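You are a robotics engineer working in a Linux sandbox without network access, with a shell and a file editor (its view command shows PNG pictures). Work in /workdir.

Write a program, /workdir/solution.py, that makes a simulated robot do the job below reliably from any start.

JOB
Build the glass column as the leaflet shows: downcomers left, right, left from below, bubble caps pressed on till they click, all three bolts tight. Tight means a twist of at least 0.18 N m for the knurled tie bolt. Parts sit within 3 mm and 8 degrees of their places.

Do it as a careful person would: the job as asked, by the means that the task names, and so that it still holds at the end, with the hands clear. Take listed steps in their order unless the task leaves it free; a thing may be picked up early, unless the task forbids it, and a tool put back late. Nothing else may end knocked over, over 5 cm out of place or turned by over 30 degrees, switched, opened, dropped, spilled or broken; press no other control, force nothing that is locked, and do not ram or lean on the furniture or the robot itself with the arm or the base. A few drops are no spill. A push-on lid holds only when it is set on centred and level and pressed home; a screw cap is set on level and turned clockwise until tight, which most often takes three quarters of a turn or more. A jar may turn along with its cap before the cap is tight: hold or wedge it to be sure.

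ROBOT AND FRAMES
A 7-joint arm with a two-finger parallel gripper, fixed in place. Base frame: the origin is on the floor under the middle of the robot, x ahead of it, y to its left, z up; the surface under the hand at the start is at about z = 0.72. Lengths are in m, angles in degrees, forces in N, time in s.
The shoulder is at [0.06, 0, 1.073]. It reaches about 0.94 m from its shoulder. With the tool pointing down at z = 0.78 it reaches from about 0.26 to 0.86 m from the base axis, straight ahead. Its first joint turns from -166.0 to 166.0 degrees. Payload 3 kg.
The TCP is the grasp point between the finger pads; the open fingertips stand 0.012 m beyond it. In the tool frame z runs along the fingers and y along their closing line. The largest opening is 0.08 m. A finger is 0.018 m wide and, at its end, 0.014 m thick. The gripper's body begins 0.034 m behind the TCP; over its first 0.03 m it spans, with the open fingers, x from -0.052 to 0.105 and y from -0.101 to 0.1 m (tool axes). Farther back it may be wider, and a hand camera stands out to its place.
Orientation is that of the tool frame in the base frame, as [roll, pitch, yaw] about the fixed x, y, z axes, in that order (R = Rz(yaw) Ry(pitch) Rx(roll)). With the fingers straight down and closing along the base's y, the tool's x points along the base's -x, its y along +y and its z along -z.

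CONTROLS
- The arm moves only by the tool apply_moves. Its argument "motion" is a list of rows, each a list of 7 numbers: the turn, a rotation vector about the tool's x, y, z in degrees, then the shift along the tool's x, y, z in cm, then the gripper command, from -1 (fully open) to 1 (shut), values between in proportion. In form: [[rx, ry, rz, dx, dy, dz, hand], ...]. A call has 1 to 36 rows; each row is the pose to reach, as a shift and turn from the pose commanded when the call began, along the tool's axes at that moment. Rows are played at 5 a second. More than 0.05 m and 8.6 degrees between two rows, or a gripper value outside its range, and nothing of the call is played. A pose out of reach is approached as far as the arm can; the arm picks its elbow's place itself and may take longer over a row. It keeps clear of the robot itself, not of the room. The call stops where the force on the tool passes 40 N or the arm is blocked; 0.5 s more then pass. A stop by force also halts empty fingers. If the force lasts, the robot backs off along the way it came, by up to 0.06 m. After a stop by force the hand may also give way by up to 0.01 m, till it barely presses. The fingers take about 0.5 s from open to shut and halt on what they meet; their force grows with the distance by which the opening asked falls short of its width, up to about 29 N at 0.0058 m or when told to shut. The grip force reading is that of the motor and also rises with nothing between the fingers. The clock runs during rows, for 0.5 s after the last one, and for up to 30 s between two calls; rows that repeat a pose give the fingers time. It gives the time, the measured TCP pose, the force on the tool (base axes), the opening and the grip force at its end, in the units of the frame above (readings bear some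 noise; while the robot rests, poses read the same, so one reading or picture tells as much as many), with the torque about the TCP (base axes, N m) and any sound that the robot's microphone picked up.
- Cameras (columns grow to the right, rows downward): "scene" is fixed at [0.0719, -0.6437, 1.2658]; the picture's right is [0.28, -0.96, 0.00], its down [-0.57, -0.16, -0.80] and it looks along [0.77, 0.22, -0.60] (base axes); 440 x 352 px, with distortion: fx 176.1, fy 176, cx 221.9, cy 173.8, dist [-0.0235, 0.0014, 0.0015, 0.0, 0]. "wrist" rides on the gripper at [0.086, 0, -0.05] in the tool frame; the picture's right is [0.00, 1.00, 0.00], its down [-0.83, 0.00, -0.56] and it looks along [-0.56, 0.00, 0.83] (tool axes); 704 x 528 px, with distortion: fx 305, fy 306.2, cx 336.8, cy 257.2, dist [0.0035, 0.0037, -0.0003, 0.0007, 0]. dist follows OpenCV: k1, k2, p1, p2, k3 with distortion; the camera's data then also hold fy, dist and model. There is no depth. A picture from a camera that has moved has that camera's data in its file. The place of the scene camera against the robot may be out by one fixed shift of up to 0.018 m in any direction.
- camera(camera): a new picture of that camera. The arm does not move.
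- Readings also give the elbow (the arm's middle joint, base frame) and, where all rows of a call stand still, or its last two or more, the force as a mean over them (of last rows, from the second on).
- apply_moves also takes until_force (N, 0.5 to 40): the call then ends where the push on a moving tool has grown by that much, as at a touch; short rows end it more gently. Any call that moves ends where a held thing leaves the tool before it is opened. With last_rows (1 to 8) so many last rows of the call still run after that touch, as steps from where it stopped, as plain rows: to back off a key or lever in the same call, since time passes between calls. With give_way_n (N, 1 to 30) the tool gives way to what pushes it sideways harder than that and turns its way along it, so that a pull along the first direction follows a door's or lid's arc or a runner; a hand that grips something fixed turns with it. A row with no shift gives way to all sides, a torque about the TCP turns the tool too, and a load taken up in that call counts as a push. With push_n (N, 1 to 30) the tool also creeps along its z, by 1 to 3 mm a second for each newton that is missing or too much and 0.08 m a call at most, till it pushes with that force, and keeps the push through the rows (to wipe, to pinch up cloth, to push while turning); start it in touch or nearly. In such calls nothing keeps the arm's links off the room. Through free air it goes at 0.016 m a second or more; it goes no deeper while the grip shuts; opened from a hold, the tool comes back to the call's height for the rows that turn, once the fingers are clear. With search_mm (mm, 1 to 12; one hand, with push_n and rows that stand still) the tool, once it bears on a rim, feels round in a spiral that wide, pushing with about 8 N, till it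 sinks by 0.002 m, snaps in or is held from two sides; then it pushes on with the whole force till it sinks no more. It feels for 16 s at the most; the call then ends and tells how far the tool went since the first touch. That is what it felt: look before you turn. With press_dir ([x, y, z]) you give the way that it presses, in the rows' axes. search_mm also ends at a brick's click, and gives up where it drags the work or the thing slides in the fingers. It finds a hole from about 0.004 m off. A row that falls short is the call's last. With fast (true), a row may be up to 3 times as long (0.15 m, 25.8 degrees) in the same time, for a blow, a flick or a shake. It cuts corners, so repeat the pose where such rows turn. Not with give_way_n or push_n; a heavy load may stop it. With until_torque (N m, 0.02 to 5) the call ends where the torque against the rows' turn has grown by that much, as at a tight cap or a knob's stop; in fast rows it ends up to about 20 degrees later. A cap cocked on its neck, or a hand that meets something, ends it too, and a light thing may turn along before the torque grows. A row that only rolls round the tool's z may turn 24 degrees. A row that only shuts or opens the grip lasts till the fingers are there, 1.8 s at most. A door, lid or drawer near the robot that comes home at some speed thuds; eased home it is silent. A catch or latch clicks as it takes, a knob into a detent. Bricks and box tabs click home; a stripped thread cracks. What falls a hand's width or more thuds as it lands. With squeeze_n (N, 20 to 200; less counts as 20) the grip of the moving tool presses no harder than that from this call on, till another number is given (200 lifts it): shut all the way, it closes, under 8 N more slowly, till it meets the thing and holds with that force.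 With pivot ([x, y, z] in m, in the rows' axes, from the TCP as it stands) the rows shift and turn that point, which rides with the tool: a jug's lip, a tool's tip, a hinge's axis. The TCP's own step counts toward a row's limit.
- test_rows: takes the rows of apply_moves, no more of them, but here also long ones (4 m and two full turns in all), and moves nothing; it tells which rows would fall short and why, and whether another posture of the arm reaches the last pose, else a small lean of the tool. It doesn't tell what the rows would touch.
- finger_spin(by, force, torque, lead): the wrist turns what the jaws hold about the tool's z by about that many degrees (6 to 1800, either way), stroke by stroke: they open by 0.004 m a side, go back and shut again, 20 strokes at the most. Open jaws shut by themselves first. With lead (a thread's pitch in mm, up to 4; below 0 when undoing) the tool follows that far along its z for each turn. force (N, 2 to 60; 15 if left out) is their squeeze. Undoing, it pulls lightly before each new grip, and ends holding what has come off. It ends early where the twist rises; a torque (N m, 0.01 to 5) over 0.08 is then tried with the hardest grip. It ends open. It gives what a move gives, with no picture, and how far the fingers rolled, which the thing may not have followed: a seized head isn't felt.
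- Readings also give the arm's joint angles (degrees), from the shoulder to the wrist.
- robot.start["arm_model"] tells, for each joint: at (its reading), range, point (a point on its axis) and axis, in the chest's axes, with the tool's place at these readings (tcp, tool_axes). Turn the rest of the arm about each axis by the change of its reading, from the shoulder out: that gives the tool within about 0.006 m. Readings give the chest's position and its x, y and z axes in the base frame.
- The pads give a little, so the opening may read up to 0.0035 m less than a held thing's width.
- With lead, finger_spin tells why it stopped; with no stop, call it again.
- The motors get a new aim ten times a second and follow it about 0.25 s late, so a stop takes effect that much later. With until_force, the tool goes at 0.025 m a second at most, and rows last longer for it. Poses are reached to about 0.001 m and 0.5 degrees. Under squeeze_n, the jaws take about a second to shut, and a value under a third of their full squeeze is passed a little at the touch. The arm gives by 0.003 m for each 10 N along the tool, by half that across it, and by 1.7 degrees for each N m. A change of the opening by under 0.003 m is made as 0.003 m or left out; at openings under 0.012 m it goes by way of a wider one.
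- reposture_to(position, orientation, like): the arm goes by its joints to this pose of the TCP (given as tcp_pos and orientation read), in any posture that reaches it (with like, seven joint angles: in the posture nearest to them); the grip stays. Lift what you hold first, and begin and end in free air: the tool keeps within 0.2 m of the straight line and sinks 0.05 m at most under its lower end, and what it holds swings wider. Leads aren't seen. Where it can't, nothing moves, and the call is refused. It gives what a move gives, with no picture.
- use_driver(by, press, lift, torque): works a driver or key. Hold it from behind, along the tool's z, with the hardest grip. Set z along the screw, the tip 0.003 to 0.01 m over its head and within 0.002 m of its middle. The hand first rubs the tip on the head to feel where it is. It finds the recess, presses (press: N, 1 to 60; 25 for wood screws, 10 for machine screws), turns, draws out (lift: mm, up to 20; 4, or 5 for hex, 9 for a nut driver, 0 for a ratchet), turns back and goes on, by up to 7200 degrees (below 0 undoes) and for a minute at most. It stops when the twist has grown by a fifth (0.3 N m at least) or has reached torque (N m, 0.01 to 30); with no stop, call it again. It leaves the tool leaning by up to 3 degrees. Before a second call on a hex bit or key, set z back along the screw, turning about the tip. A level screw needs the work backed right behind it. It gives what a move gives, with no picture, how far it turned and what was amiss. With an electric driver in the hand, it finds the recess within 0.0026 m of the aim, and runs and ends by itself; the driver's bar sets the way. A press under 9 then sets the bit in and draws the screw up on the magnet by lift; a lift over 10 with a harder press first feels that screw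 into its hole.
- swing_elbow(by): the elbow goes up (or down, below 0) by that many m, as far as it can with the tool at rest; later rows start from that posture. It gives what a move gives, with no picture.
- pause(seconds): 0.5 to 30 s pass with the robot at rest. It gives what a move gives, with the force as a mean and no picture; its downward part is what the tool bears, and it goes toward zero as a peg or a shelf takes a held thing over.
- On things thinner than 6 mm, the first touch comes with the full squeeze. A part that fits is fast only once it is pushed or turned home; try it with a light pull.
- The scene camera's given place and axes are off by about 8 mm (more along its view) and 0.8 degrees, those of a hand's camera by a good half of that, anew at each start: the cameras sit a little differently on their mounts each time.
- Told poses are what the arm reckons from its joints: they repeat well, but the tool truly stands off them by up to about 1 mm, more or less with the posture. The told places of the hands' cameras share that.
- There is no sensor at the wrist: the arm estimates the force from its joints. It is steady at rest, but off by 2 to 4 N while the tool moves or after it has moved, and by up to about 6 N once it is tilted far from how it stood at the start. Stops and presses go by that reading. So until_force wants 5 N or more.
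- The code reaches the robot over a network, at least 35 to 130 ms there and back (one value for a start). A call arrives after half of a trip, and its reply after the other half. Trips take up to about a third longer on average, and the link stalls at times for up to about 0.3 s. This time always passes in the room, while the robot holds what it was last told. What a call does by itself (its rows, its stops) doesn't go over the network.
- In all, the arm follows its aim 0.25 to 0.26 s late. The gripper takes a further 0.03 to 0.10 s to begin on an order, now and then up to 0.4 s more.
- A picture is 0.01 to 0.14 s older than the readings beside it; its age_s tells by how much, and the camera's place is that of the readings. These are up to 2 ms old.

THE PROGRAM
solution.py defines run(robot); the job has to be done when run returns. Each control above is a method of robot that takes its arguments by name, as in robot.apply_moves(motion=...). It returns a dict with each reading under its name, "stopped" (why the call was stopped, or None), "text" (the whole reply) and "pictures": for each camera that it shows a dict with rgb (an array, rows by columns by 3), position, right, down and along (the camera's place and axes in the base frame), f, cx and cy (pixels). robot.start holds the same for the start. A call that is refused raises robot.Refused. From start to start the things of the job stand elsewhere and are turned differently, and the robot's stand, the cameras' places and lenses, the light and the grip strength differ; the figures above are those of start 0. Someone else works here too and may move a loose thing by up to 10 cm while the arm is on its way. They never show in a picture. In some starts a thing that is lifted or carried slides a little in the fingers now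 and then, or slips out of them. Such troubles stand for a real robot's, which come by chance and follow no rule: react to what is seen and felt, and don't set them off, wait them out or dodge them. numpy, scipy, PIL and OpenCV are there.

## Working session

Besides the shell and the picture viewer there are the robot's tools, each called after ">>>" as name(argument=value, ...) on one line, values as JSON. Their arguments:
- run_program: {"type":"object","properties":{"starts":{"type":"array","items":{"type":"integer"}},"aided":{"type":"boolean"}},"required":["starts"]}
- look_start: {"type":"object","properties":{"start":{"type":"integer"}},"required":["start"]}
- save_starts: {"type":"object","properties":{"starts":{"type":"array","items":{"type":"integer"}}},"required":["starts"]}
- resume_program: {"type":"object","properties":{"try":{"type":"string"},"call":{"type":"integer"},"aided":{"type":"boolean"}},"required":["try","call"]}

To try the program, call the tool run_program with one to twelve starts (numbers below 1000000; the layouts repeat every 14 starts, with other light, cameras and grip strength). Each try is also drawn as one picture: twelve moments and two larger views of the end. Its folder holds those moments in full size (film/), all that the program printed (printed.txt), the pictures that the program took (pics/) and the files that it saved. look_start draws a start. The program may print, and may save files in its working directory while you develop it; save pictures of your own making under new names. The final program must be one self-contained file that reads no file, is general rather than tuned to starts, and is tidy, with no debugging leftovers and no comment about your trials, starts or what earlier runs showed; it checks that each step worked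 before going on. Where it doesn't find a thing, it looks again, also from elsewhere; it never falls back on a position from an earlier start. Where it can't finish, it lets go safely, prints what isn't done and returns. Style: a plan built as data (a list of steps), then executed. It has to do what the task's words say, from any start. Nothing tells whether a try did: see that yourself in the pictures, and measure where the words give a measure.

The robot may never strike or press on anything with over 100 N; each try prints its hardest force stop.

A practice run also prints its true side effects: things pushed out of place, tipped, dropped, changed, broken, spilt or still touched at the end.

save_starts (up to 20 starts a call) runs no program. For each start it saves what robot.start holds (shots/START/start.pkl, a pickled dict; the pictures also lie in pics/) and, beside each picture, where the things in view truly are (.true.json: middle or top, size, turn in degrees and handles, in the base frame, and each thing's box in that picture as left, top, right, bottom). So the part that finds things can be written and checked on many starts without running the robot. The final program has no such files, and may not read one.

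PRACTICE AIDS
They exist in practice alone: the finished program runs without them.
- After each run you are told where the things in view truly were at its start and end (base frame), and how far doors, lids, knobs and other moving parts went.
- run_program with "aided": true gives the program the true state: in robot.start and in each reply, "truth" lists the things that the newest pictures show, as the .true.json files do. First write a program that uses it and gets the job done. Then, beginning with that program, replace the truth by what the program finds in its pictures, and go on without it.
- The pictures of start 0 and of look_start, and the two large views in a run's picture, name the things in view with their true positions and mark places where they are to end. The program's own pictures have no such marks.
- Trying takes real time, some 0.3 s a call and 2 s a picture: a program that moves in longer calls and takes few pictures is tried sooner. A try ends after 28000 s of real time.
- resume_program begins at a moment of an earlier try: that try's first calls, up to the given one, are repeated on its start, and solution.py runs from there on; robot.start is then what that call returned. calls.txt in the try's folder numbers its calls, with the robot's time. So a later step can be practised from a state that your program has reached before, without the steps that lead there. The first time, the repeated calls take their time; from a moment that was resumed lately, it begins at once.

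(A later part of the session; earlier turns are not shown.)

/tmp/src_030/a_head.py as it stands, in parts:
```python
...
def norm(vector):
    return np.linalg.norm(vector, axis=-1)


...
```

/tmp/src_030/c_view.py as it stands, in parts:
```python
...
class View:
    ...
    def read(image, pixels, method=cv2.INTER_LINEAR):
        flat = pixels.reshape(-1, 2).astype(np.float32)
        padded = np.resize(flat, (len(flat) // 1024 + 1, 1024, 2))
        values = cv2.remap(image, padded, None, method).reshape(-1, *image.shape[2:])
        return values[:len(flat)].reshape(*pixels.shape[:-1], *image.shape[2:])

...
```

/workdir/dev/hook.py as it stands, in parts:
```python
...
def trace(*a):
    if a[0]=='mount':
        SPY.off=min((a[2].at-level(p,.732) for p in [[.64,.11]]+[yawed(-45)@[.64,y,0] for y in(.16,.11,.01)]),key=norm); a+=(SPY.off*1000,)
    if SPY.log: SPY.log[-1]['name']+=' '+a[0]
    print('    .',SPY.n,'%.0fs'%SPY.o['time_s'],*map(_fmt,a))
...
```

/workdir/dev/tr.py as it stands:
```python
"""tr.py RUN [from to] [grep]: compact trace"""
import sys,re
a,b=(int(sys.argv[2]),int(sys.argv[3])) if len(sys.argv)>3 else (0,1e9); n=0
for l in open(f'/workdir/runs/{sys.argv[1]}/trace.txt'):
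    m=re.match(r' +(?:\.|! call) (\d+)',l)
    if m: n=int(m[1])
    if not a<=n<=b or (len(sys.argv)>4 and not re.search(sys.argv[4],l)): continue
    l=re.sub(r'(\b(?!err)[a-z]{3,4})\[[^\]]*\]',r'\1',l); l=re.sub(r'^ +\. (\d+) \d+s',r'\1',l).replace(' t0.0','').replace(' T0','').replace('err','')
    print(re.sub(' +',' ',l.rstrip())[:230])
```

```bash
cd /workdir/dev; python - <<'E'
import glob,re,numpy as np,collections
O=[]
for f in sorted(glob.glob('/workdir/runs/02[238]*/trace.txt')+glob.glob('/workdir/runs/031*/trace.txt')):
    s=open(f).read()
    ft=eval(re.findall(r'mount.*foot(\[.*?\])',s)[0]); fl=re.findall(r'placed flan(\[.*?\])',s)
    if not fl: continue
    o=np.linalg.norm((np.array(eval(fl[-1]))-ft)[:2]); O.append(round(o,1))
    if '022' in f: continue
    t=s[s.index('tighten the bolts'):]; r=s[:s.index('tighten the bolts')]
    F=np.array([[float(x) for x in m.split()] for m in re.findall(r'stroke bolt \d \S+ \w+ \[(.*?)\]',s)])
    print(f[14:26],'%.1f'%o,' '.join(''.join(x[0] for x in re.findall(r'stroke bolt %d \S+ (\w+)'%k,t)).replace('F','.') for k in(1,2,3)),'early',len(re.findall(r'stroke.*True',r)),'F %.0f'%np.linalg.norm(F[:,:2],axis=1).max(),re.findall(r'run down bolt.*? s(\d+) .*?err\[.*?,([-\d.]+)\]',s)[-3:])
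print(sorted(map(float,O)))
E
python tr.py 031_start99 0 260 'call|placed|not to be|lowered|hand|^fit|review' | cut -c1-150 | head -30
```

```text
023_start70/ 1.1 ..TTTT .TTTTT .TTTTT early 0 F 5 [('72', '-1.5'), ('74', '-4.0'), ('75', '-2.8')]
023_start74/ 0.6 .TT.TT TTTTT. .TTTTT early 2 F 4 [('70', '-2.9'), ('81', '-3.2'), ('74', '-2.8')]
023_start77/ 0.1 TTTTT .TTTT T.TTT early 0 F 4 [('71', '-3.7'), ('78', '-3.1'), ('72', '-3.0')]
023_start79/ 0.8 .TTTT .TTTT TTTTT early 8 F 4 [('81', '0.4'), ('77', '-4.3'), ('74', '-0.3')]
023_start82/ 0.6 .TTTTTT .TT.TTT T.TT..T early 1 F 3 [('76', '-3.9'), ('74', '1.2'), ('74', '-2.7')]
028_start84/ 0.5 TTTTTT .TTTT. ..TTTT early 5 F 4 [('72', '0.3'), ('72', '0.1'), ('73', '-0.1')]
028_start86/ 0.7 .TTTT .TTTT TTT.T early 0 F 5 [('72', '-0.7'), ('76', '-4.4'), ('75', '0.1')]
028_start89/ 0.5 .TTTTT ..TTTT ..TTTT early 0 F 5 [('72', '-0.9'), ('72', '-4.2'), ('75', '-0.8')]
028_start92/ 0.5 .TTTT .TTTT .TTTT early 7 F 5 [('80', '-0.2'), ('76', '0.3'), ('74', '-0.4')]
028_start94/ 0.5 .TTTT .TTTT .TTTT early 4 F 4 [('79', '0.3'), ('75', '-4.3'), ('79', '-2.9')]
028_start96/ 0.9 ..TTTT .TTTTT .TTTTT early 2 F 4 [('75', '-3.0'), ('78', '-2.5'), ('73', '0.5')]
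031_start102 0.4 ..T.T..TT TT.TTTTTT ..TTTTTT. early 13 F 4 [('76', '-0.0'), ('78', '1.3'), ('76', '-0.4')]
031_start104 0.6 .TTTT .TTTT .TTTT early 1 F 6 [('72', '-4.4'), ('68', '-3.7'), ('72', '-0.6')]
031_start105 0.6 TTTTTTT ..TT.TT ..TTTTT early 0 F 7 [('69', '-5.1'), ('65', '-3.3'), ('63', '-2.8')]
031_start109 0.4 ..TT.TT .TTTT.T .T.TTTT early 0 F 5 [('56', '-2.0'), ('80', '-3.4'), ('70', '-0.3')]
031_start110 2.6 ....T........T.TT TTTTTTTTTTTTTTTTT .TTT.TT.T.TTTTTT. early 16 F 19 [('51', '-5.2'), ('80', '-1.4'), ('77', '-4.1')]
031_start96/ 0.7 .TTTT .TTTT TTTTT early 6 F 5 [('79', '-0.1'), ('70', '-0.5'), ('74', '-0.3')]
031_start97/ 0.6 TTTTT TTTTT .TTTT early 5 F 4 [('73', '-0.3'), ('77', '0.3'), ('72', '-3.1')]
031_start99/ 0.2 ..TTTTTT ..TTTTTT ....TTTT early 9 F 4 [('81', '0.0'), ('67', '-0.2'), ('78', '-3.3')]
[0.1, 0.2, 0.3, 0.3, 0.4, 0.4, 0.4, 0.5, 0.5, 0.5, 0.5, 0.6, 0.6, 0.6, 0.6, 0.6, 0.6, 0.6, 0.7, 0.7, 0.7, 0.8, 0.8, 0.9, 0.9, 0.9, 1.0, 1.1, 1.5, 1.6, 2.6]
fit glass 1
44 in hand glas s69 t0.1 [-0.3,-0.5,-1.1]; glas s69 t0.1 [-0.3,-0.5,-1.2];
46 in hand glas s74 t0.3 [0.1,-0.7,-0.3]; glas s60 t0.3 [0.2,-0.7,-1.2];
49 lowered [ 0.32 0.19 -0.04] [ 0.7 -0.4 1. ]
54 placed glas s87 [0.2,0.3,-0.1]; [ 0.22 0.3 -0.13] -0.01
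fit plate 1
63 in hand plat s79 t0.1 [-0.3,0.3,-0.0] y-91/-90; plat s79 t0.1 [-0.3,0.4,-0.2] y-91/-90;
 ! call 64 stopped in row 12: the held thing left the tool; the commanded pose is now the measured one {} [0.6641, 0.2106, 0.8273] [0.4, 0.7, -0.5] 0.
fit plate 1
92 review glas s89 [0.5,0.2,-0.0]; [ 0.24 -0.01 0.13]
101 in hand plat s84 t0.1 [-0.2,-0.3,0.2] T1 y-149/-148; plat s85 t0.1 [-0.2,-0.2,-0.0] T1 y-149/-148;
 ! call 102 stopped in row 12: the held thing left the tool; the commanded pose is now the measured one {} [0.6513, 0.1624, 0.8277] [3.1, 0.1, -2.7] 0
108 placed plat s29 t4.3 [-14.5,-62.8,37.4] y10/156; [-0.59 -0.64 4.55] -80.03
 the plate is not to be seen in its place
fit plate 1
135 review glas s89 [0.3,0.4,0.1]; [0.08 0.14 0.23]
144 in hand plat s81 t0.2 [0.4,-0.1,-0.4] y157/156; plat s81 t0.2 [0.4,0.0,-0.6] y157/156;
146 in hand plat s81 t0.1 [0.3,0.0,-0.9] y90/89; plat s81 t0.1 [0.3,0.1,-1.1] y90/89;
148 lowered [-0.06 0.38 -0.34] [ 1.8 0.4 -0.8]
153 placed plat s74 [-0.1,-0.4,-0.3] y88/89; [-0.12 0.57 -0.19] -1.37
fit downcomer 1
162 in hand down s96 t0.1 [-0.1,-0.5,-0.4]; down s94 t0.1 [-0.1,-0.4,-0.6];
164 in hand down s92 t0.1 [0.1,-0.2,0.1]; down s92 t0.1 [0.1,-0.1,-0.2];
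166 lowered [0.72 0.1 0.35] [ 0.9 -0.9 3.6]
172 placed down s88 [0.1,-0.2,0.1]; [0.69 0.26 0.47] -0.00
fit cap 1
181 in hand cap s64 t0.1 [-0.0,-0.4,-0.5]; cap s19 t0.1 [-0.1,-0.4,-2.1];
183 in hand cap s78 t0.2 [0.5,0.5,-0.0]; cap s22 t0.2 [0.5,0.5,-1.5];
185 lowered [-0.4 -0.39 0.57] [-0.1 1.5 2.6]
fit glass 2
```

```bash
cd /workdir; wc -l src/*; cat src/g_job.py
```

```text
  104 src/a_head.py
  168 src/b_kit.py
  229 src/c_view.py
  121 src/d_find.py
  145 src/e_arm.py
  141 src/f_plan.py
  450 src/g_job.py
 1358 total
# ---------------------------------------------------------------- the job

STOCK = {FLANGE: 1, PLATE: 3, BOLT: 3, GLASS: 4, THERMOMETER: 1, DOWNCOMER: 3, CAP: 3}
CALIBRATION_VIEWS = [  # (x, y, z) from the foot, heading, lean
    ((0.02, 0, 0.1), 0, 0), ((0, -0.02, 0.1), -80, 0), ((0, 0.02, 0.1), 90, 0), ((0, 0.02, 0.1), 90, -25)]
SURVEY_VIEWS = ([((0.04, y, 0.25), 160, -15) for y in (0.0, -0.28, 0.3)]
                + [((-0.04, y, 0.24), 0, -15) for y in (0.36, 0.18, 0.0, -0.16, -0.32)]
                + [((0.07, y, 0.28), 0, 0) for y in (-0.33, -0.2)])
PITCH = 0.001
FREE_TURN, FULL_TURN = 2080, 2180  # degrees that a bolt turns with its knob clear of the flange, and in all
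TWIST = 0.26  # N m
EARLY = 0.007  # a part that was picked up lying is let go this far above its seat
NUDGES = [(0, 0), (0, 0), (1.3, 0), (-1.3, 0)]  # mm along the tool's x and y


@dataclass(frozen=True)
class Seat:
    """Where a part belongs: on which other, where on that (mm), how far it goes in (mm), how it is turned."""
    name: str
    shape: Shape
    on: str
    offset: tuple
    depth: float
    yaw: float = 0.0


class Builder:
    def __init__(self, robot):
        self.arm, self.board = Arm(robot), None
        self.built, self.loose, self.turned = {}, [], Counter()
        self.held, self.taken_from = None, None  # the part in the tool's frame; where it was, and the tool's pose there
        self.surveys, self.in_doubt = 0, False

    # ---- looking

    def things(self, but=None):
        return [thing for thing in [*self.built.values(), *self.loose] if thing is not but]

    def room(self, but=None):
        return Room(self.arm, self.board, self.things(but))

    def viewpoint(self, frame, place, heading, lean):
        pose = Pose(np.array(place), attitude(heading, lean)).carried_by(frame)
        while self.arm.stretch(pose) > 0.97:
            pose = pose.shifted(0.01 * unit(level(self.arm.shoulder - pose.at)))
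        return pose

    def look_from(self, *viewpoint):
        self.arm.raise_elbow()
        self.arm.go(self.viewpoint(*viewpoint))
        return self.arm.look()

    def find_board(self):
        arm = self.arm
        foot, height = find_foot(arm.look()), max(arm.aim.at[2], TABLE + 0.33)
        for heading in (0, -40, 40, -75, 75):
            if not foot:
                arm.go(Pose(level(arm.shoulder + 0.45 * toward(heading), height), attitude(heading)))
                foot = find_foot(arm.look())
        if foot:
            arm.go(Pose(level(foot.point(x=-0.05), height), attitude(foot.yaw)))
            arm.square_up()
            overview = self.look_from(foot, (-0.02, 0, 0.2), 0, 0)
            foot = find_foot(overview)
        if not foot:
            raise Trouble("the foot is nowhere to be seen")
        arm.mount, foot = calibrate([overview] + [self.look_from(foot, *view) for view in CALIBRATION_VIEWS], foot)
        trace("mount", arm.mount, foot)  # dev
        if foot.score < 0.6:
            raise Trouble("the views of the foot don't agree")
        self.board, self.built = Board(foot), {"foot": foot}

    def follow_foot(self, views):
        """If the kit has been pushed, moves what is known of it along."""
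        foot = self.built["foot"]
        seen = locate(views_of(views, foot.top, 5), foot, [5, 5, 0, 0, 0, 2], 25, others=self.things(foot))
        trace("foot", seen, (seen.at - foot.at) * 1000, seen.yaw - foot.yaw)  # dev
        if seen.score > FOOT.evident and norm(seen.at - foot.at) > 0.002:
            self.board = Board(self.board.frame.seen_from(foot).carried_by(seen))
            self.built = {name: thing.seen_from(foot).carried_by(seen) for name, thing in self.built.items()}

    def take_stock(self, views):
        """Lists the loose parts. Tells whether all are there."""
        built = [replace(thing, shape=plain(FOOT)) if thing.shape is FOOT else thing for thing in self.built.values()]
        self.loose = [thing for thing in self.loose if self.board.lift(thing) > LOW]
        for shape, count in STOCK.items():
            count -= sum(thing.shape is shape for thing in self.things())
            if count:
                self.loose += find(views, self.board, shape, count, built + self.loose)
        trace("survey", len(self.loose), *self.loose)  # dev
        return len(self.things()) > sum(STOCK.values())

    def survey(self):
        """Looks the whole board over, and again from elsewhere if a part is missing."""
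        views = []
        self.travel(self.viewpoint(self.board.frame, *SURVEY_VIEWS[0]))
        self.arm.opening = WIDE
        for _ in range(2):
            frame = self.board.frame.shifted(0.04 * min(self.surveys, 1) * toward(137 * self.surveys))
            self.surveys += 1
            views += [self.look_from(frame, *view) for view in SURVEY_VIEWS]
            self.follow_foot(views)
            if self.take_stock(views):
                break
        self.in_doubt = False

    def at_rest(self, thing):
        """A thing with the tilt that follows from what it stands on; None if only the pictures can tell."""
        if thing.shape is BOLT:
            holes = [holder.at for holder in self.board.holders_of[BOLT]] + [self.thread(lobe) for lobe in LOBES]
            for hole in holes:
                if norm(level(hole - thing.top)) < 0.008:
                    thing = thing.pointed(thing.top - hole)
                    return thing.settled(BOLT.upright) or thing
        if thing.shape is CAP and not thing.fallen:
            for peg in self.board.holders_of[CAP]:
                if 0.004 < norm(level(thing.middle - peg.at)) < 0.0125:
                    return thing.pointed(3 * UP + unit(level(thing.middle - peg.at)))
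        return thing.settled(thing.shape.upright)

    def thread(self, lobe):
        """Where a bolt meets its thread in the foot."""
        return self.built["foot"].point(lobe[0] * MM, lobe[1] * MM, 0.014)

    def measure(self, views, thing):
        """A thing's pose from close views."""
        others, shape = self.board.holders + self.things(thing), thing.shape
        guess = replace(thing, shape=plain(shape)) if shape.period == 360 else thing
        fits = [locate(views, guess, [2, 2, 2, 2, 2, 2], pivot=guess.handle, others=others), recognise(views, guess, others)]
        if shape is CAP:
            fits.append(recognise(views, fits[-1].flipped, others))
        fitted = max(fits, key=lambda fitted: fitted.score)
        if shape.period == 360:
            fitted = best_turn(views, replace(fitted, shape=shape), 1, others)
        settled = self.at_rest(fitted)
        lean = 0 if settled else 3
        return locate(views, settled or fitted, [2, 2, 2, lean, lean, 3], pivot=fitted.handle, others=others)

    def examine(self, thing, grasp):
        """Looks closely at a loose thing, ending above the pose to grasp it; returns it as it is now."""
        self.arm.opening = max(open_for(thing, grasp), 0.04)
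        near = grasp.raised(0.035)
        self.travel(self.room(thing).second_view(near, self.arm.opening))
        views = [self.arm.look()]
        self.arm.go(near)
        seen = self.measure(views + [self.arm.look()], thing)
        trace("examined", seen)  # dev
        self.loose.remove(thing)
        if seen.score < 0.4 or self.board.lift(seen) < -0.006:
            raise Trouble(f"the {thing.shape.name} is no longer where it was")
        self.loose.append(seen)
        return seen

    def hover_over(self, thing):
        self.travel(Pose(thing.top + 0.04 * UP, attitude(self.built["foot"].yaw)))

    def inspect(self, thing):
        """Looks at a thing under the hand from two sides and returns it as it is now."""
        self.arm.opening = max(self.arm.opening, 0.04)
        view = self.arm.look()
        self.arm.go(self.room().second_view(self.arm.aim, self.arm.opening))
        return self.measure([self.arm.look(), view], thing)

    def review(self, name):
        """Looks again at a part of the column that may have shifted."""
        thing = self.built[name]
        self.hover_over(thing)
        seen = self.inspect(thing)
        trace("review", seen, (seen.at - thing.at) * 1000)  # dev
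        if seen.score > 0.5 and 0.001 < norm(seen.at - thing.at) < 0.005:
            self.built[name] = thing.shifted(level(seen.at - thing.at))

    # ---- handling

    def travel(self, pose):
        self.arm.raise_elbow()
        self.arm.go(*self.room().route(self.arm.aim, pose, max(self.arm.opening, self.arm.width), self.held))

    def in_hand(self):
        return self.held.carried_by(self.arm.pose)

    def holds(self):
        return self.held is not None and abs(self.arm.width + 0.001 - grip_width(self.in_hand(), self.arm.pose)) < 0.003

    def take(self, thing, grasp):
        arm = self.arm
        arm.opening = open_for(thing, grasp)
        arm.go(*self.room(thing).route(arm.aim, grasp.raised(0.03), arm.width))
        if not arm.feel(grasp, 0.005):
            raise Trouble(f"the fingers met something above the {thing.shape.name}")
        self.loose.remove(thing)
        held = thing.seen_from(Pose(arm.pose.at, grasp.axes))
        self.held, self.taken_from = held.shifted(held.middle * [0, -1, 0]), (thing, grasp)
        arm.grip(SHUT)
        if not self.holds():
            raise Trouble(f"the fingers did not close on the {thing.shape.name}")
        arm.go(arm.aim.raised(0.05 if thing.shape is BOLT else 0.025), step=0.012)
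        self.check_hold()

    def check_hold(self):
        """Looks at how the part sits in the fingers now."""
        if not self.holds():
            raise Trouble(f"the {self.held.shape.name} has left the fingers")
        view, thing = self.arm.look(), self.in_hand()
        kept, *slid = (locate([view], thing.raised(-drop * MM), [0.1, 0.1, 0.3, 0, 0, 0]) for drop in np.arange(0, 10, 1.2))
        slid = max(slid, key=lambda thing: thing.score)
        trace("in hand", kept, slid)  # dev
        if slid.score > max(kept.score + 0.1, 0.45):
            self.held = thing.raised(slid.at[2] - thing.at[2]).seen_from(view.pose)

    def pose_for(self, goal, like):
        """The tool's pose, close to a given one, that brings the held part to a goal."""
        pose = like.turned(turn_onto(self.held.carried_by(like).axes[:, 2], goal.axes[:, 2]), like.at)
        return pose.shifted(goal.at - self.held.carried_by(pose).at)

    def insert(self, goal, like, depth, slack):
        """Lowers the held part by depth into its place, to within slack; where it meets a rim, it tries beside."""
        arm, out = self.arm, UP if goal.tilt > 10 else goal.axes[:, 2]
        self.travel(self.pose_for(goal, like).shifted(out * (depth + 0.015)))
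        for nudge in NUDGES:
            self.check_hold()
            home = self.pose_for(goal.shifted(like.axes @ [*nudge, 0] * MM), like)
            arm.come_down(home.shifted(out * (depth + 0.005)), self.held.at)
            unloaded = arm.force
            trace("lined up", (self.held.carried_by(arm.pose).at - goal.point(z=depth)) * 1000)  # dev
            if depth < 0.03 or (arm.feel(home.shifted(out * (depth - 0.008))) and arm.feel(home.shifted(out * 0.006), 0.02)):
                arm.feel(home.raised(-0.001))
            short = arm.pose.at[2] - home.at[2]
            trace("lowered", (arm.pose.at - home.at) * 1000, arm.force - unloaded)  # dev
            arm.relax(unloaded)
            if short < slack and self.holds():
                return
            arm.go(home.shifted(out * (depth + 0.015)), step=0.015)
        raise Trouble(f"the {goal.shape.name} does not go into its place")

    def press(self, cap):
        """Pushes on top of a cap with the fingertips, harder and harder until it has clicked."""
        arm = self.arm
        room, poses = self.room(), [Pose(cap.top + 0.012 * UP, attitude(angle)) for angle in range(0, 360, 15)]
        start = min(poses, key=lambda pose: room.cost(pose, SHUT) + abs(arm.roll(pose) - arm.roll(arm.aim)) / 500)
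        arm.opening = SHUT
        self.travel(start.raised(0.018))
        arm.feel(start.raised(-0.001))
        trace("touched", (arm.pose.at - start.at) * 1000, arm.force, arm.heard)  # dev
        way = -UP - 0.2 * unit(level(start.at - arm.shoulder))  # the arm yields outward as it pushes
        for depth in np.arange(0.003, 0.011, 0.0015):
            if -0.002 < arm.pose.at[2] - start.at[2] < 0.005 and (depth < 0.007 or not arm.heard_click()):
                arm.play(arm.between(arm.aim, start.shifted(way * depth), 0.0015))
                trace("pressed", (arm.pose.at - start.at) * 1000, arm.force, arm.heard)  # dev
        there = arm.pose.at[2] - start.at[2] > -0.002
        arm.go(start.raised(0.002), step=0.004)
        arm.go(start.raised(0.03))
        if not arm.heard_click():
            self.loose += [cap] * bool(there)
            raise Trouble("the cap has not clicked" if there else "the cap is not on its riser")

    def release(self):
        thing, self.held = self.in_hand(), None
        self.arm.grip(open_for(thing, self.arm.pose))
        self.arm.go(self.arm.aim.raised(0.035), step=0.015)

    def set_down(self, place, like):
        self.insert(place, like, 0.045 if place.shape is BOLT else 0.016, 0.004)
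        self.loose.append(self.in_hand())
        self.release()

    def way(self, thing, goal):
        """Where a thing goes next, and the tool's poses to take it and put it there; None if the hand can't get at it.

        A thing that lies awkwardly is first laid down in the open.
        """
        room, places = self.room(thing), [goal]
        if thing.fallen:
            goal = goal.raised(EARLY)
            places = chain([goal], (place for place in room.free_places(thing) if place.tilt > 100 or room.transfer(place, goal)))
        for place in places:
            if poses := room.transfer(thing, place):
                trace("way", room.least, *poses)  # dev
                return place, *poses
        return None

    def fetch(self, goal):
        """Takes the handiest part for a goal. Returns where to let go of it, and the tool's pose there."""
        for _ in range(4):
            things = sorted((thing for thing in self.loose if thing.shape is goal.shape), key=lambda thing: norm(level(thing.at - goal.at)))
            if not things:
                raise Trouble(f"no {goal.shape.name} is to be seen")
            thing, way = next(((thing, way) for thing in things if (way := self.way(thing, goal))), (None, None))
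            if not way:
                break
            thing = self.examine(thing, way[1])
            if way := self.way(thing, goal):
                place, grasp, like = way
                self.take(thing, grasp)
                if not place.fallen:
                    return place, like
                self.set_down(place, like)
        raise Trouble(f"the hand can't get at the {goal.shape.name}")

    def recover(self):
        """Frees the hand after a trouble: a part that it still holds goes back where it was."""
        self.in_doubt = True
        for action in (lambda: self.holds() and self.set_down(*self.taken_from), lambda: self.held and self.release()):
            try:
                action()
            except (Trouble, self.arm.robot.Refused) as trouble:
                print(f"  {trouble}")

    # ---- the steps

    def goal(self, seat):
        foot, under = self.built["foot"], self.built[seat.on]
        at = under.at + yawed(under.yaw) @ seat.offset * MM
        if seat.shape in (GLASS, PLATE, FLANGE):
            astray = level(at - foot.at)
            at = at - unit(astray) * min(norm(astray), 0.0005)
        if seat.shape is BOLT:
            tip = self.thread(seat.offset)
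            return Thing(BOLT, tip, turn_onto(UP, at - tip))
        return Thing(seat.shape, at, yawed(foot.yaw + seat.yaw if seat.shape.period else under.yaw))

    def fit(self, seat):
        """Puts a part in its place and checks that it sits there."""
        if self.in_doubt:
            self.survey()
            if seat.on != "foot":
                self.review(seat.on)
        arm, goal = self.arm, self.goal(seat)
        place, like = self.fetch(goal)
        arm.heard, slack = "", 0.005 if seat.shape in (CAP, DOWNCOMER, THERMOMETER) else 0.0018
        try:
            self.insert(place, like, seat.depth * MM - norm(place.at - goal.at), slack)
        except Trouble as trouble:
            if self.holds() or norm(level(arm.pose.at - goal.at)) > 0.06:
                raise
            print(f"  {trouble}")
        let_go = self.in_hand()
        self.release()
        if seat.shape is CAP:
            self.press(goal)
            self.built[seat.name] = goal
            return
        astray = norm(let_go.at - goal.at) > 0.003
        if astray:
            self.hover_over(goal)
        seen = self.inspect(goal)
        trace("placed", seen, (seen.at - goal.at) * 1000, wrap(seen.yaw - goal.yaw))  # dev
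        if seen.score < 0.4 or seen.middle[2] < goal.middle[2] - 0.008:
            raise Trouble(f"the {seat.shape.name} is not to be seen in its place")
        if norm(seen.middle - goal.middle) > 0.003 or seen.tilt > 5 or abs(wrap(seen.yaw - goal.yaw, seat.shape.period or 1)) > 5:
            self.loose.append(seen)
            raise Trouble(f"the {seat.shape.name} does not sit as it should")
        self.built[seat.name] = replace(goal, at=level(let_go.at, seen.at[2])) if seat.shape is GLASS and not astray else seen

    def stroke(self, name, angle, pace):
        """Turns the fingers clockwise on a bolt's knob, by pace degrees a row. Tells whether they met the twist of a tight bolt."""
        arm, bolt = self.arm, self.built[name]
        knob = bolt.top - UP * PITCH * min(self.turned[name], FULL_TURN) / 360
        start = Pose(knob + 0.002 * UP, attitude(bearing(bolt.at - arm.shoulder) + 45 + angle / 2))
        arm.opening = opening = open_for(bolt, start)
        if norm(arm.aim.at - start.at) > 0.005:
            self.travel(start.raised(0.025))
            if not arm.feel(start, 0.005):
                raise Trouble(f"the fingers met something above {name}")
        else:
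            arm.play(arm.between(arm.aim, start, turn=23) + [start], fast=True)
        arm.grip(SHUT, squeeze_n=35)
        if abs(arm.width - 0.025) > 0.003:
            arm.grip(opening)
            raise Trouble(f"the fingers did not close on {name}")
        end = start.spun(angle).raised(-PITCH * angle / 360)
        tight = not arm.play(arm.between(arm.aim, end, turn=pace) + [end], fast=pace > 8, until_torque=TWIST)
        self.turned[name] += arm.roll(start) - arm.roll(arm.pose)
        trace("stroke", name, self.turned[name], tight, arm.force, arm.heard)  # dev
        if tight and self.turned[name] > FREE_TURN:  # on, until the fingers slip
            arm.play(arm.between(arm.aim, arm.aim.spun(20), turn=7))
        arm.grip(opening)
        return tight

    def run_down(self, name):
        """Screws a bolt in until its knob is just clear of the flange."""
        for _ in range(16):
            if self.turned[name] < FREE_TURN - 20:
                angle = min(FREE_TURN - self.turned[name], 262)
                self.stroke(name, angle, max(float(angle) / 11.5, 8))
        self.arm.go(self.arm.aim.raised(0.035))
        bolt, sunk = self.built[name], PITCH * self.turned[name] / 360
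        seen = self.inspect(bolt.raised(-sunk))
        trace("run down", seen, (seen.top - bolt.raised(-sunk).top) * 1000)  # dev
        if bolt.top[2] - seen.top[2] < sunk - 0.002:
            self.turned[name] = (bolt.top[2] - seen.top[2] + 0.001) / PITCH * 360
            raise Trouble(f"{name} has not gone down as far as it was turned")

    def tighten(self, names):
        """Tightens the bolts in turn, a little at a time so that the flange stays level, until each has stayed tight."""
        stops = Counter()
        for _ in range(20):
            stops.update(name for name in names if self.stroke(name, 45, 6))
            self.arm.look()  # dev
            trace("round", *[self.built[name] for name in names], self.built["flange"])  # dev
            if all(stops[name] >= 4 for name in names):
                break
        else:
            raise Trouble("the bolts do not get tight")
        self.review("flange")


def make_plan():
    """The leaflet's steps as (what it is, the builder's method, its arguments)."""
    seats, under, offset = [], "foot", (0, 0, 20)
    for tier, side in enumerate((90, -90, 90), 1):
        seats += [Seat(f"glass {tier}", GLASS, under, offset, 5),
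                  Seat(f"plate {tier}", PLATE, f"glass {tier}", (0, 0, 29), 5, side),
                  Seat(f"downcomer {tier}", DOWNCOMER, f"plate {tier}", (DOWNCOMER_OFFSET, 0, -8), 16),
                  Seat(f"cap {tier}", CAP, f"plate {tier}", (0, 0, 8), 14)]
        under, offset = f"plate {tier}", (0, 0, 8)
    bolts = [Seat(f"bolt {k}", BOLT, "flange", (x, y, 10), 156) for k, (x, y, _) in enumerate(LOBES, 1)]
    seats += [Seat("glass 4", GLASS, under, offset, 5), Seat("flange", FLANGE, "glass 4", (0, 0, 29), 5), *bolts]
    thermometer = Seat("thermometer", THERMOMETER, "flange", (0, 0, 17), 19, 123)
    return [("find the foot", Builder.find_board, ()),
            ("find the parts", Builder.survey, ()),
            *[(f"fit {seat.name}", Builder.fit, (seat,)) for seat in seats],
            *[(f"screw {bolt.name} in", Builder.run_down, (bolt.name,)) for bolt in bolts],
            ("tighten the bolts", Builder.tighten, ([bolt.name for bolt in bolts],)),
            ("fit the thermometer", Builder.fit, (thermometer,))]


def attempt(builder, step, tries=6):
    """Does a step, afresh after each trouble. Tells whether it worked."""
    title, method, arguments = step
    for _ in range(tries):
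        print(title)
        try:
            method(builder, *arguments)
            return True
        except (Trouble, builder.arm.robot.Refused) as trouble:
            print(f"  {trouble}")
            builder.recover()
    return False


def run(robot):
    robot = Spy(robot)  # dev
    builder, plan = Builder(robot), make_plan()
    plan = resumed(builder, plan)  # dev
    while plan and attempt(builder, plan[0]):
        plan.pop(0)
        checkpoint(builder, plan)  # dev
    builder.arm.play(builder.arm.between(builder.arm.aim, builder.arm.aim.raised(0.08)))
    print("not done: " + ", ".join(title for title, _, _ in plan) if plan else "the column is built")
```

```bash
cd /workdir; cat src/e_arm.py; cat build.py
```

```text
# ---------------------------------------------------------------- the arm

WIDE, SHUT = 0.08, 0.0
TOUCH = 8  # N
UPPER_ARM, FOREARM = 0.3266, 0.3928


def attitude(heading, lean=0.0):
    """Tool axes with the camera looking along a heading, and the fingers leaning that way from straight down."""
    return yawed(heading) @ rot([0, -lean, 0]) @ np.diag([-1.0, 1.0, -1.0])


class Arm:
    """Moves the tool and keeps track of where it was told to go (aim) and where it is (pose)."""

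    def __init__(self, robot):
        self.robot, self.opening, self.heard = robot, WIDE, ""
        self.lens, self.mount = None, np.zeros(6)
        self.note(robot.start)
        self.aim = self.pose
        self.shoulder = np.array(robot.start["chest position"]) + [0.06, 0, 0]

    def note(self, reply):
        self.pose = Pose(np.array(reply["tcp_pos"]), Rotation.from_euler("xyz", reply["orientation"], degrees=True).as_matrix())
        self.force, self.moment, self.width = np.array(reply["wrist_force"]), np.array(reply["moment"]), reply["width"]
        self.joints, self.heard = reply["joint angles"], self.heard + str(reply.get("heard", ""))
        self.stopped = reply.get("stopped") or next((remark for remark in reply if "out of reach" in remark), None)

    def heard_click(self):
        return "snap" in self.heard or "click" in self.heard

    def look(self):
        picture = self.robot.camera(camera="wrist")["pictures"]["wrist"]
        if self.lens is None:
            self.lens = self.pose.local(np.array(picture["position"]))
        return View(picture, self.lens, self.mount, self.pose, self.width)

    def roll(self, pose):
        """How far the last joint is from the middle of its range in a pose."""
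        return wrap(bearing(pose.axes[:, 1]) - bearing(pose.at - self.shoulder) - 135)

    def wrist(self, pose):
        """The wrist's place in a pose, and its axle, which points to the left."""
        back = pose.point(z=-0.207)
        axle = unit(np.cross(back - self.shoulder, pose.axes[:, 2]))
        return back - 0.088 * np.cross(pose.axes[:, 2], axle), axle

    def stretch(self, pose):
        """The share of the arm's full length that a pose needs."""
        return norm(self.wrist(pose)[0] - self.shoulder) / (UPPER_ARM + FOREARM)

    def forearm(self, pose):
        """The direction in which the forearm leaves the wrist."""
        wrist, axle = self.wrist(pose)
        span = norm(self.shoulder - wrist)
        rise = np.arccos(min((span ** 2 + FOREARM ** 2 - UPPER_ARM ** 2) / (2 * span * FOREARM), 1))
        return rot(axle * (np.degrees(rise) + 12)) @ unit(self.shoulder - wrist)

    def bend(self, pose):
        """The angle of the wrist's middle joint; below zero, the hand is bent back."""
        forearm, back = self.forearm(pose), -pose.axes[:, 2]
        return np.degrees(np.arctan2(np.cross(forearm, back) @ self.wrist(pose)[1], forearm @ back))

    def reaches(self, pose):
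        return 0.36 < self.stretch(pose) < 0.992 and abs(self.roll(pose)) < 150 and self.bend(pose) > -18

    def lifted(self, pose, height):
        """A pose moved up to a height, or as near to it as the arm reaches."""
        rises = np.linspace(height - pose.at[2], 0, 20)
        return pose.raised(next((rise for rise in rises if self.stretch(pose.raised(rise)) < 0.993), 0))

    def between(self, start, end, step=0.04, turn=8.0):
        """Poses along a straight line, changing the tilt evenly and rolling the way that the last joint allows."""
        tilt, last_tilt = (rotvec(turn_onto(-UP, pose.axes[:, 2])) for pose in (start, end))
        plumb = rot(-tilt) @ start.axes
        swing = self.roll(end) - self.roll(start) + wrap(bearing(end.at - self.shoulder) - bearing(start.at - self.shoulder))
        swing += wrap(bearing(rot(-last_tilt) @ end.axes[:, 1]) - bearing(plumb[:, 1]) - swing)
        count = int(max(norm(end.at - start.at) / step, (abs(swing) + norm(last_tilt - tilt)) / turn)) + 1
        return [Pose(start.at + share * (end.at - start.at), rot(tilt + share * (last_tilt - tilt)) @ yawed(share * swing) @ plumb)
                for share in np.arange(1, count + 1) / count]

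    def play(self, poses, **options):
        """Goes through poses, one a row. Tells whether it got to the last."""
        while poses:
            steps = [pose.seen_from(self.aim) for pose in poses[:36]]
            steps = list(takewhile(lambda step: norm(rotvec(step.axes)) < 150, steps))
            rows = [[*rotvec(step.axes), *step.at * 100, 1 - 2 * self.opening / WIDE] for step in steps]
            reply = self.robot.apply_moves(motion=np.array(rows).tolist(), **options)
            self.note(reply)
            start, end, poses = self.aim, poses[len(rows) - 1], poses[len(rows):]
            if self.stopped:
                way = unit(end.at - start.at)
                on_line = Pose(start.at + way * (way @ (self.pose.at - start.at)), start.axes)
                straight = norm(on_line.at - self.pose.at) < 0.002 and norm(rotvec(start.axes.T @ end.axes)) < 0.2
                self.aim = on_line if straight and "line" in self.stopped else self.pose
                return False
            trust = 0.3 if norm(end.at - start.at) > 0.02 and "until_force" not in options else 0.0
            self.aim = Pose(end.at + trust * (self.pose.at - end.at), end.axes @ rot(trust * rotvec(end.axes.T @ self.pose.axes)))
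        return True

    def go(self, *waypoints, step=0.04):
        """Moves through free air."""
        poses = []
        for start, end in zip((self.aim, *waypoints), waypoints):
            if norm(end.at - start.at) > 1e-4 or norm(rotvec(start.axes.T @ end.axes)) > 0.05:
                poses += self.between(start, end, step) + [end]
        if not self.play(poses):
            raise Trouble(self.stopped.split(";")[0])

    def feel(self, end, step=0.002, force=TOUCH):
        """Moves slowly, until it touches something. Tells whether it got there."""
        return self.play(self.between(self.aim, end, step) + [end], until_force=force)

    def come_down(self, pose, tip):
        """Comes down to a pose, and again with a corrected aim while a tip that rides with the tool is off its mark."""
        self.go(pose)
        for _ in range(2):
            if norm(level(self.pose.point(*tip) - pose.point(*tip))) > 0.0006:
                self.aim = self.pose
                self.go(pose.raised(0.008), pose)

    def raise_elbow(self):
        """Swings the elbow back up if it has wandered to one side."""
        if abs(self.joints[2]) > 30:
            self.note(self.robot.swing_elbow(by=0.3))
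            self.aim = self.pose

    def square_up(self):
        """Takes the posture with the elbow over the line from the shoulder to the hand, which points down in free air."""
        if max(abs(self.joints[2]), abs(self.joints[4])) > 10:
            like = [bearing(self.aim.at - self.shoulder), 0, 0, 115, 0, self.bend(self.aim), -45 - self.roll(self.aim)]
            angles = Rotation.from_matrix(self.aim.axes).as_euler("xyz", degrees=True)
            self.note(self.robot.reposture_to(position=self.aim.at.tolist(), orientation=angles.tolist(), like=list(map(float, like))))
            self.aim = self.pose

    def grip(self, opening, **options):
        self.opening = min(opening, WIDE)
        self.play([self.aim] * 2, **options)

    def relax(self, pushed_from):
        """Takes back the push that has built up since the force read pushed_from."""
        if self.force[2] - pushed_from[2] > 3 and self.pose.at[2] - self.aim.at[2] > 0.0007:
            self.play([self.aim.raised(self.pose.at[2] - self.aim.at[2])] * 2)


"""build.py dev [RUN 'step title' [STEPS]] | final"""
import glob,sys,re,pickle,base64
s=''.join(open(f).read() for f in sorted(glob.glob('/workdir/src/[a-z]_*.py')))
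if sys.argv[1]=='final':
    s=''.join(l for l in s.splitlines(True) if not l.rstrip().endswith('# dev'))
else:
    r=None;n=99
    if len(sys.argv)==3: n=int(sys.argv[2])
    if len(sys.argv)>3:
        c=[c for c in pickle.load(open(f'/workdir/runs/{sys.argv[2]}/cps.pkl','rb')).values() if c['next']==sys.argv[3]][0]
        r=base64.b64encode(pickle.dumps(c)).decode(); print('resume at call',c['n'])
        if len(sys.argv)>4: n=int(sys.argv[4])
    s+=open('/workdir/dev/hook.py').read()+f'RESUME={r!r}\nSTEPS={n}\n'
compile(s,'solution.py','exec'); open('/workdir/solution.py','w').write(s); print(len(s.splitlines()),'lines')
```

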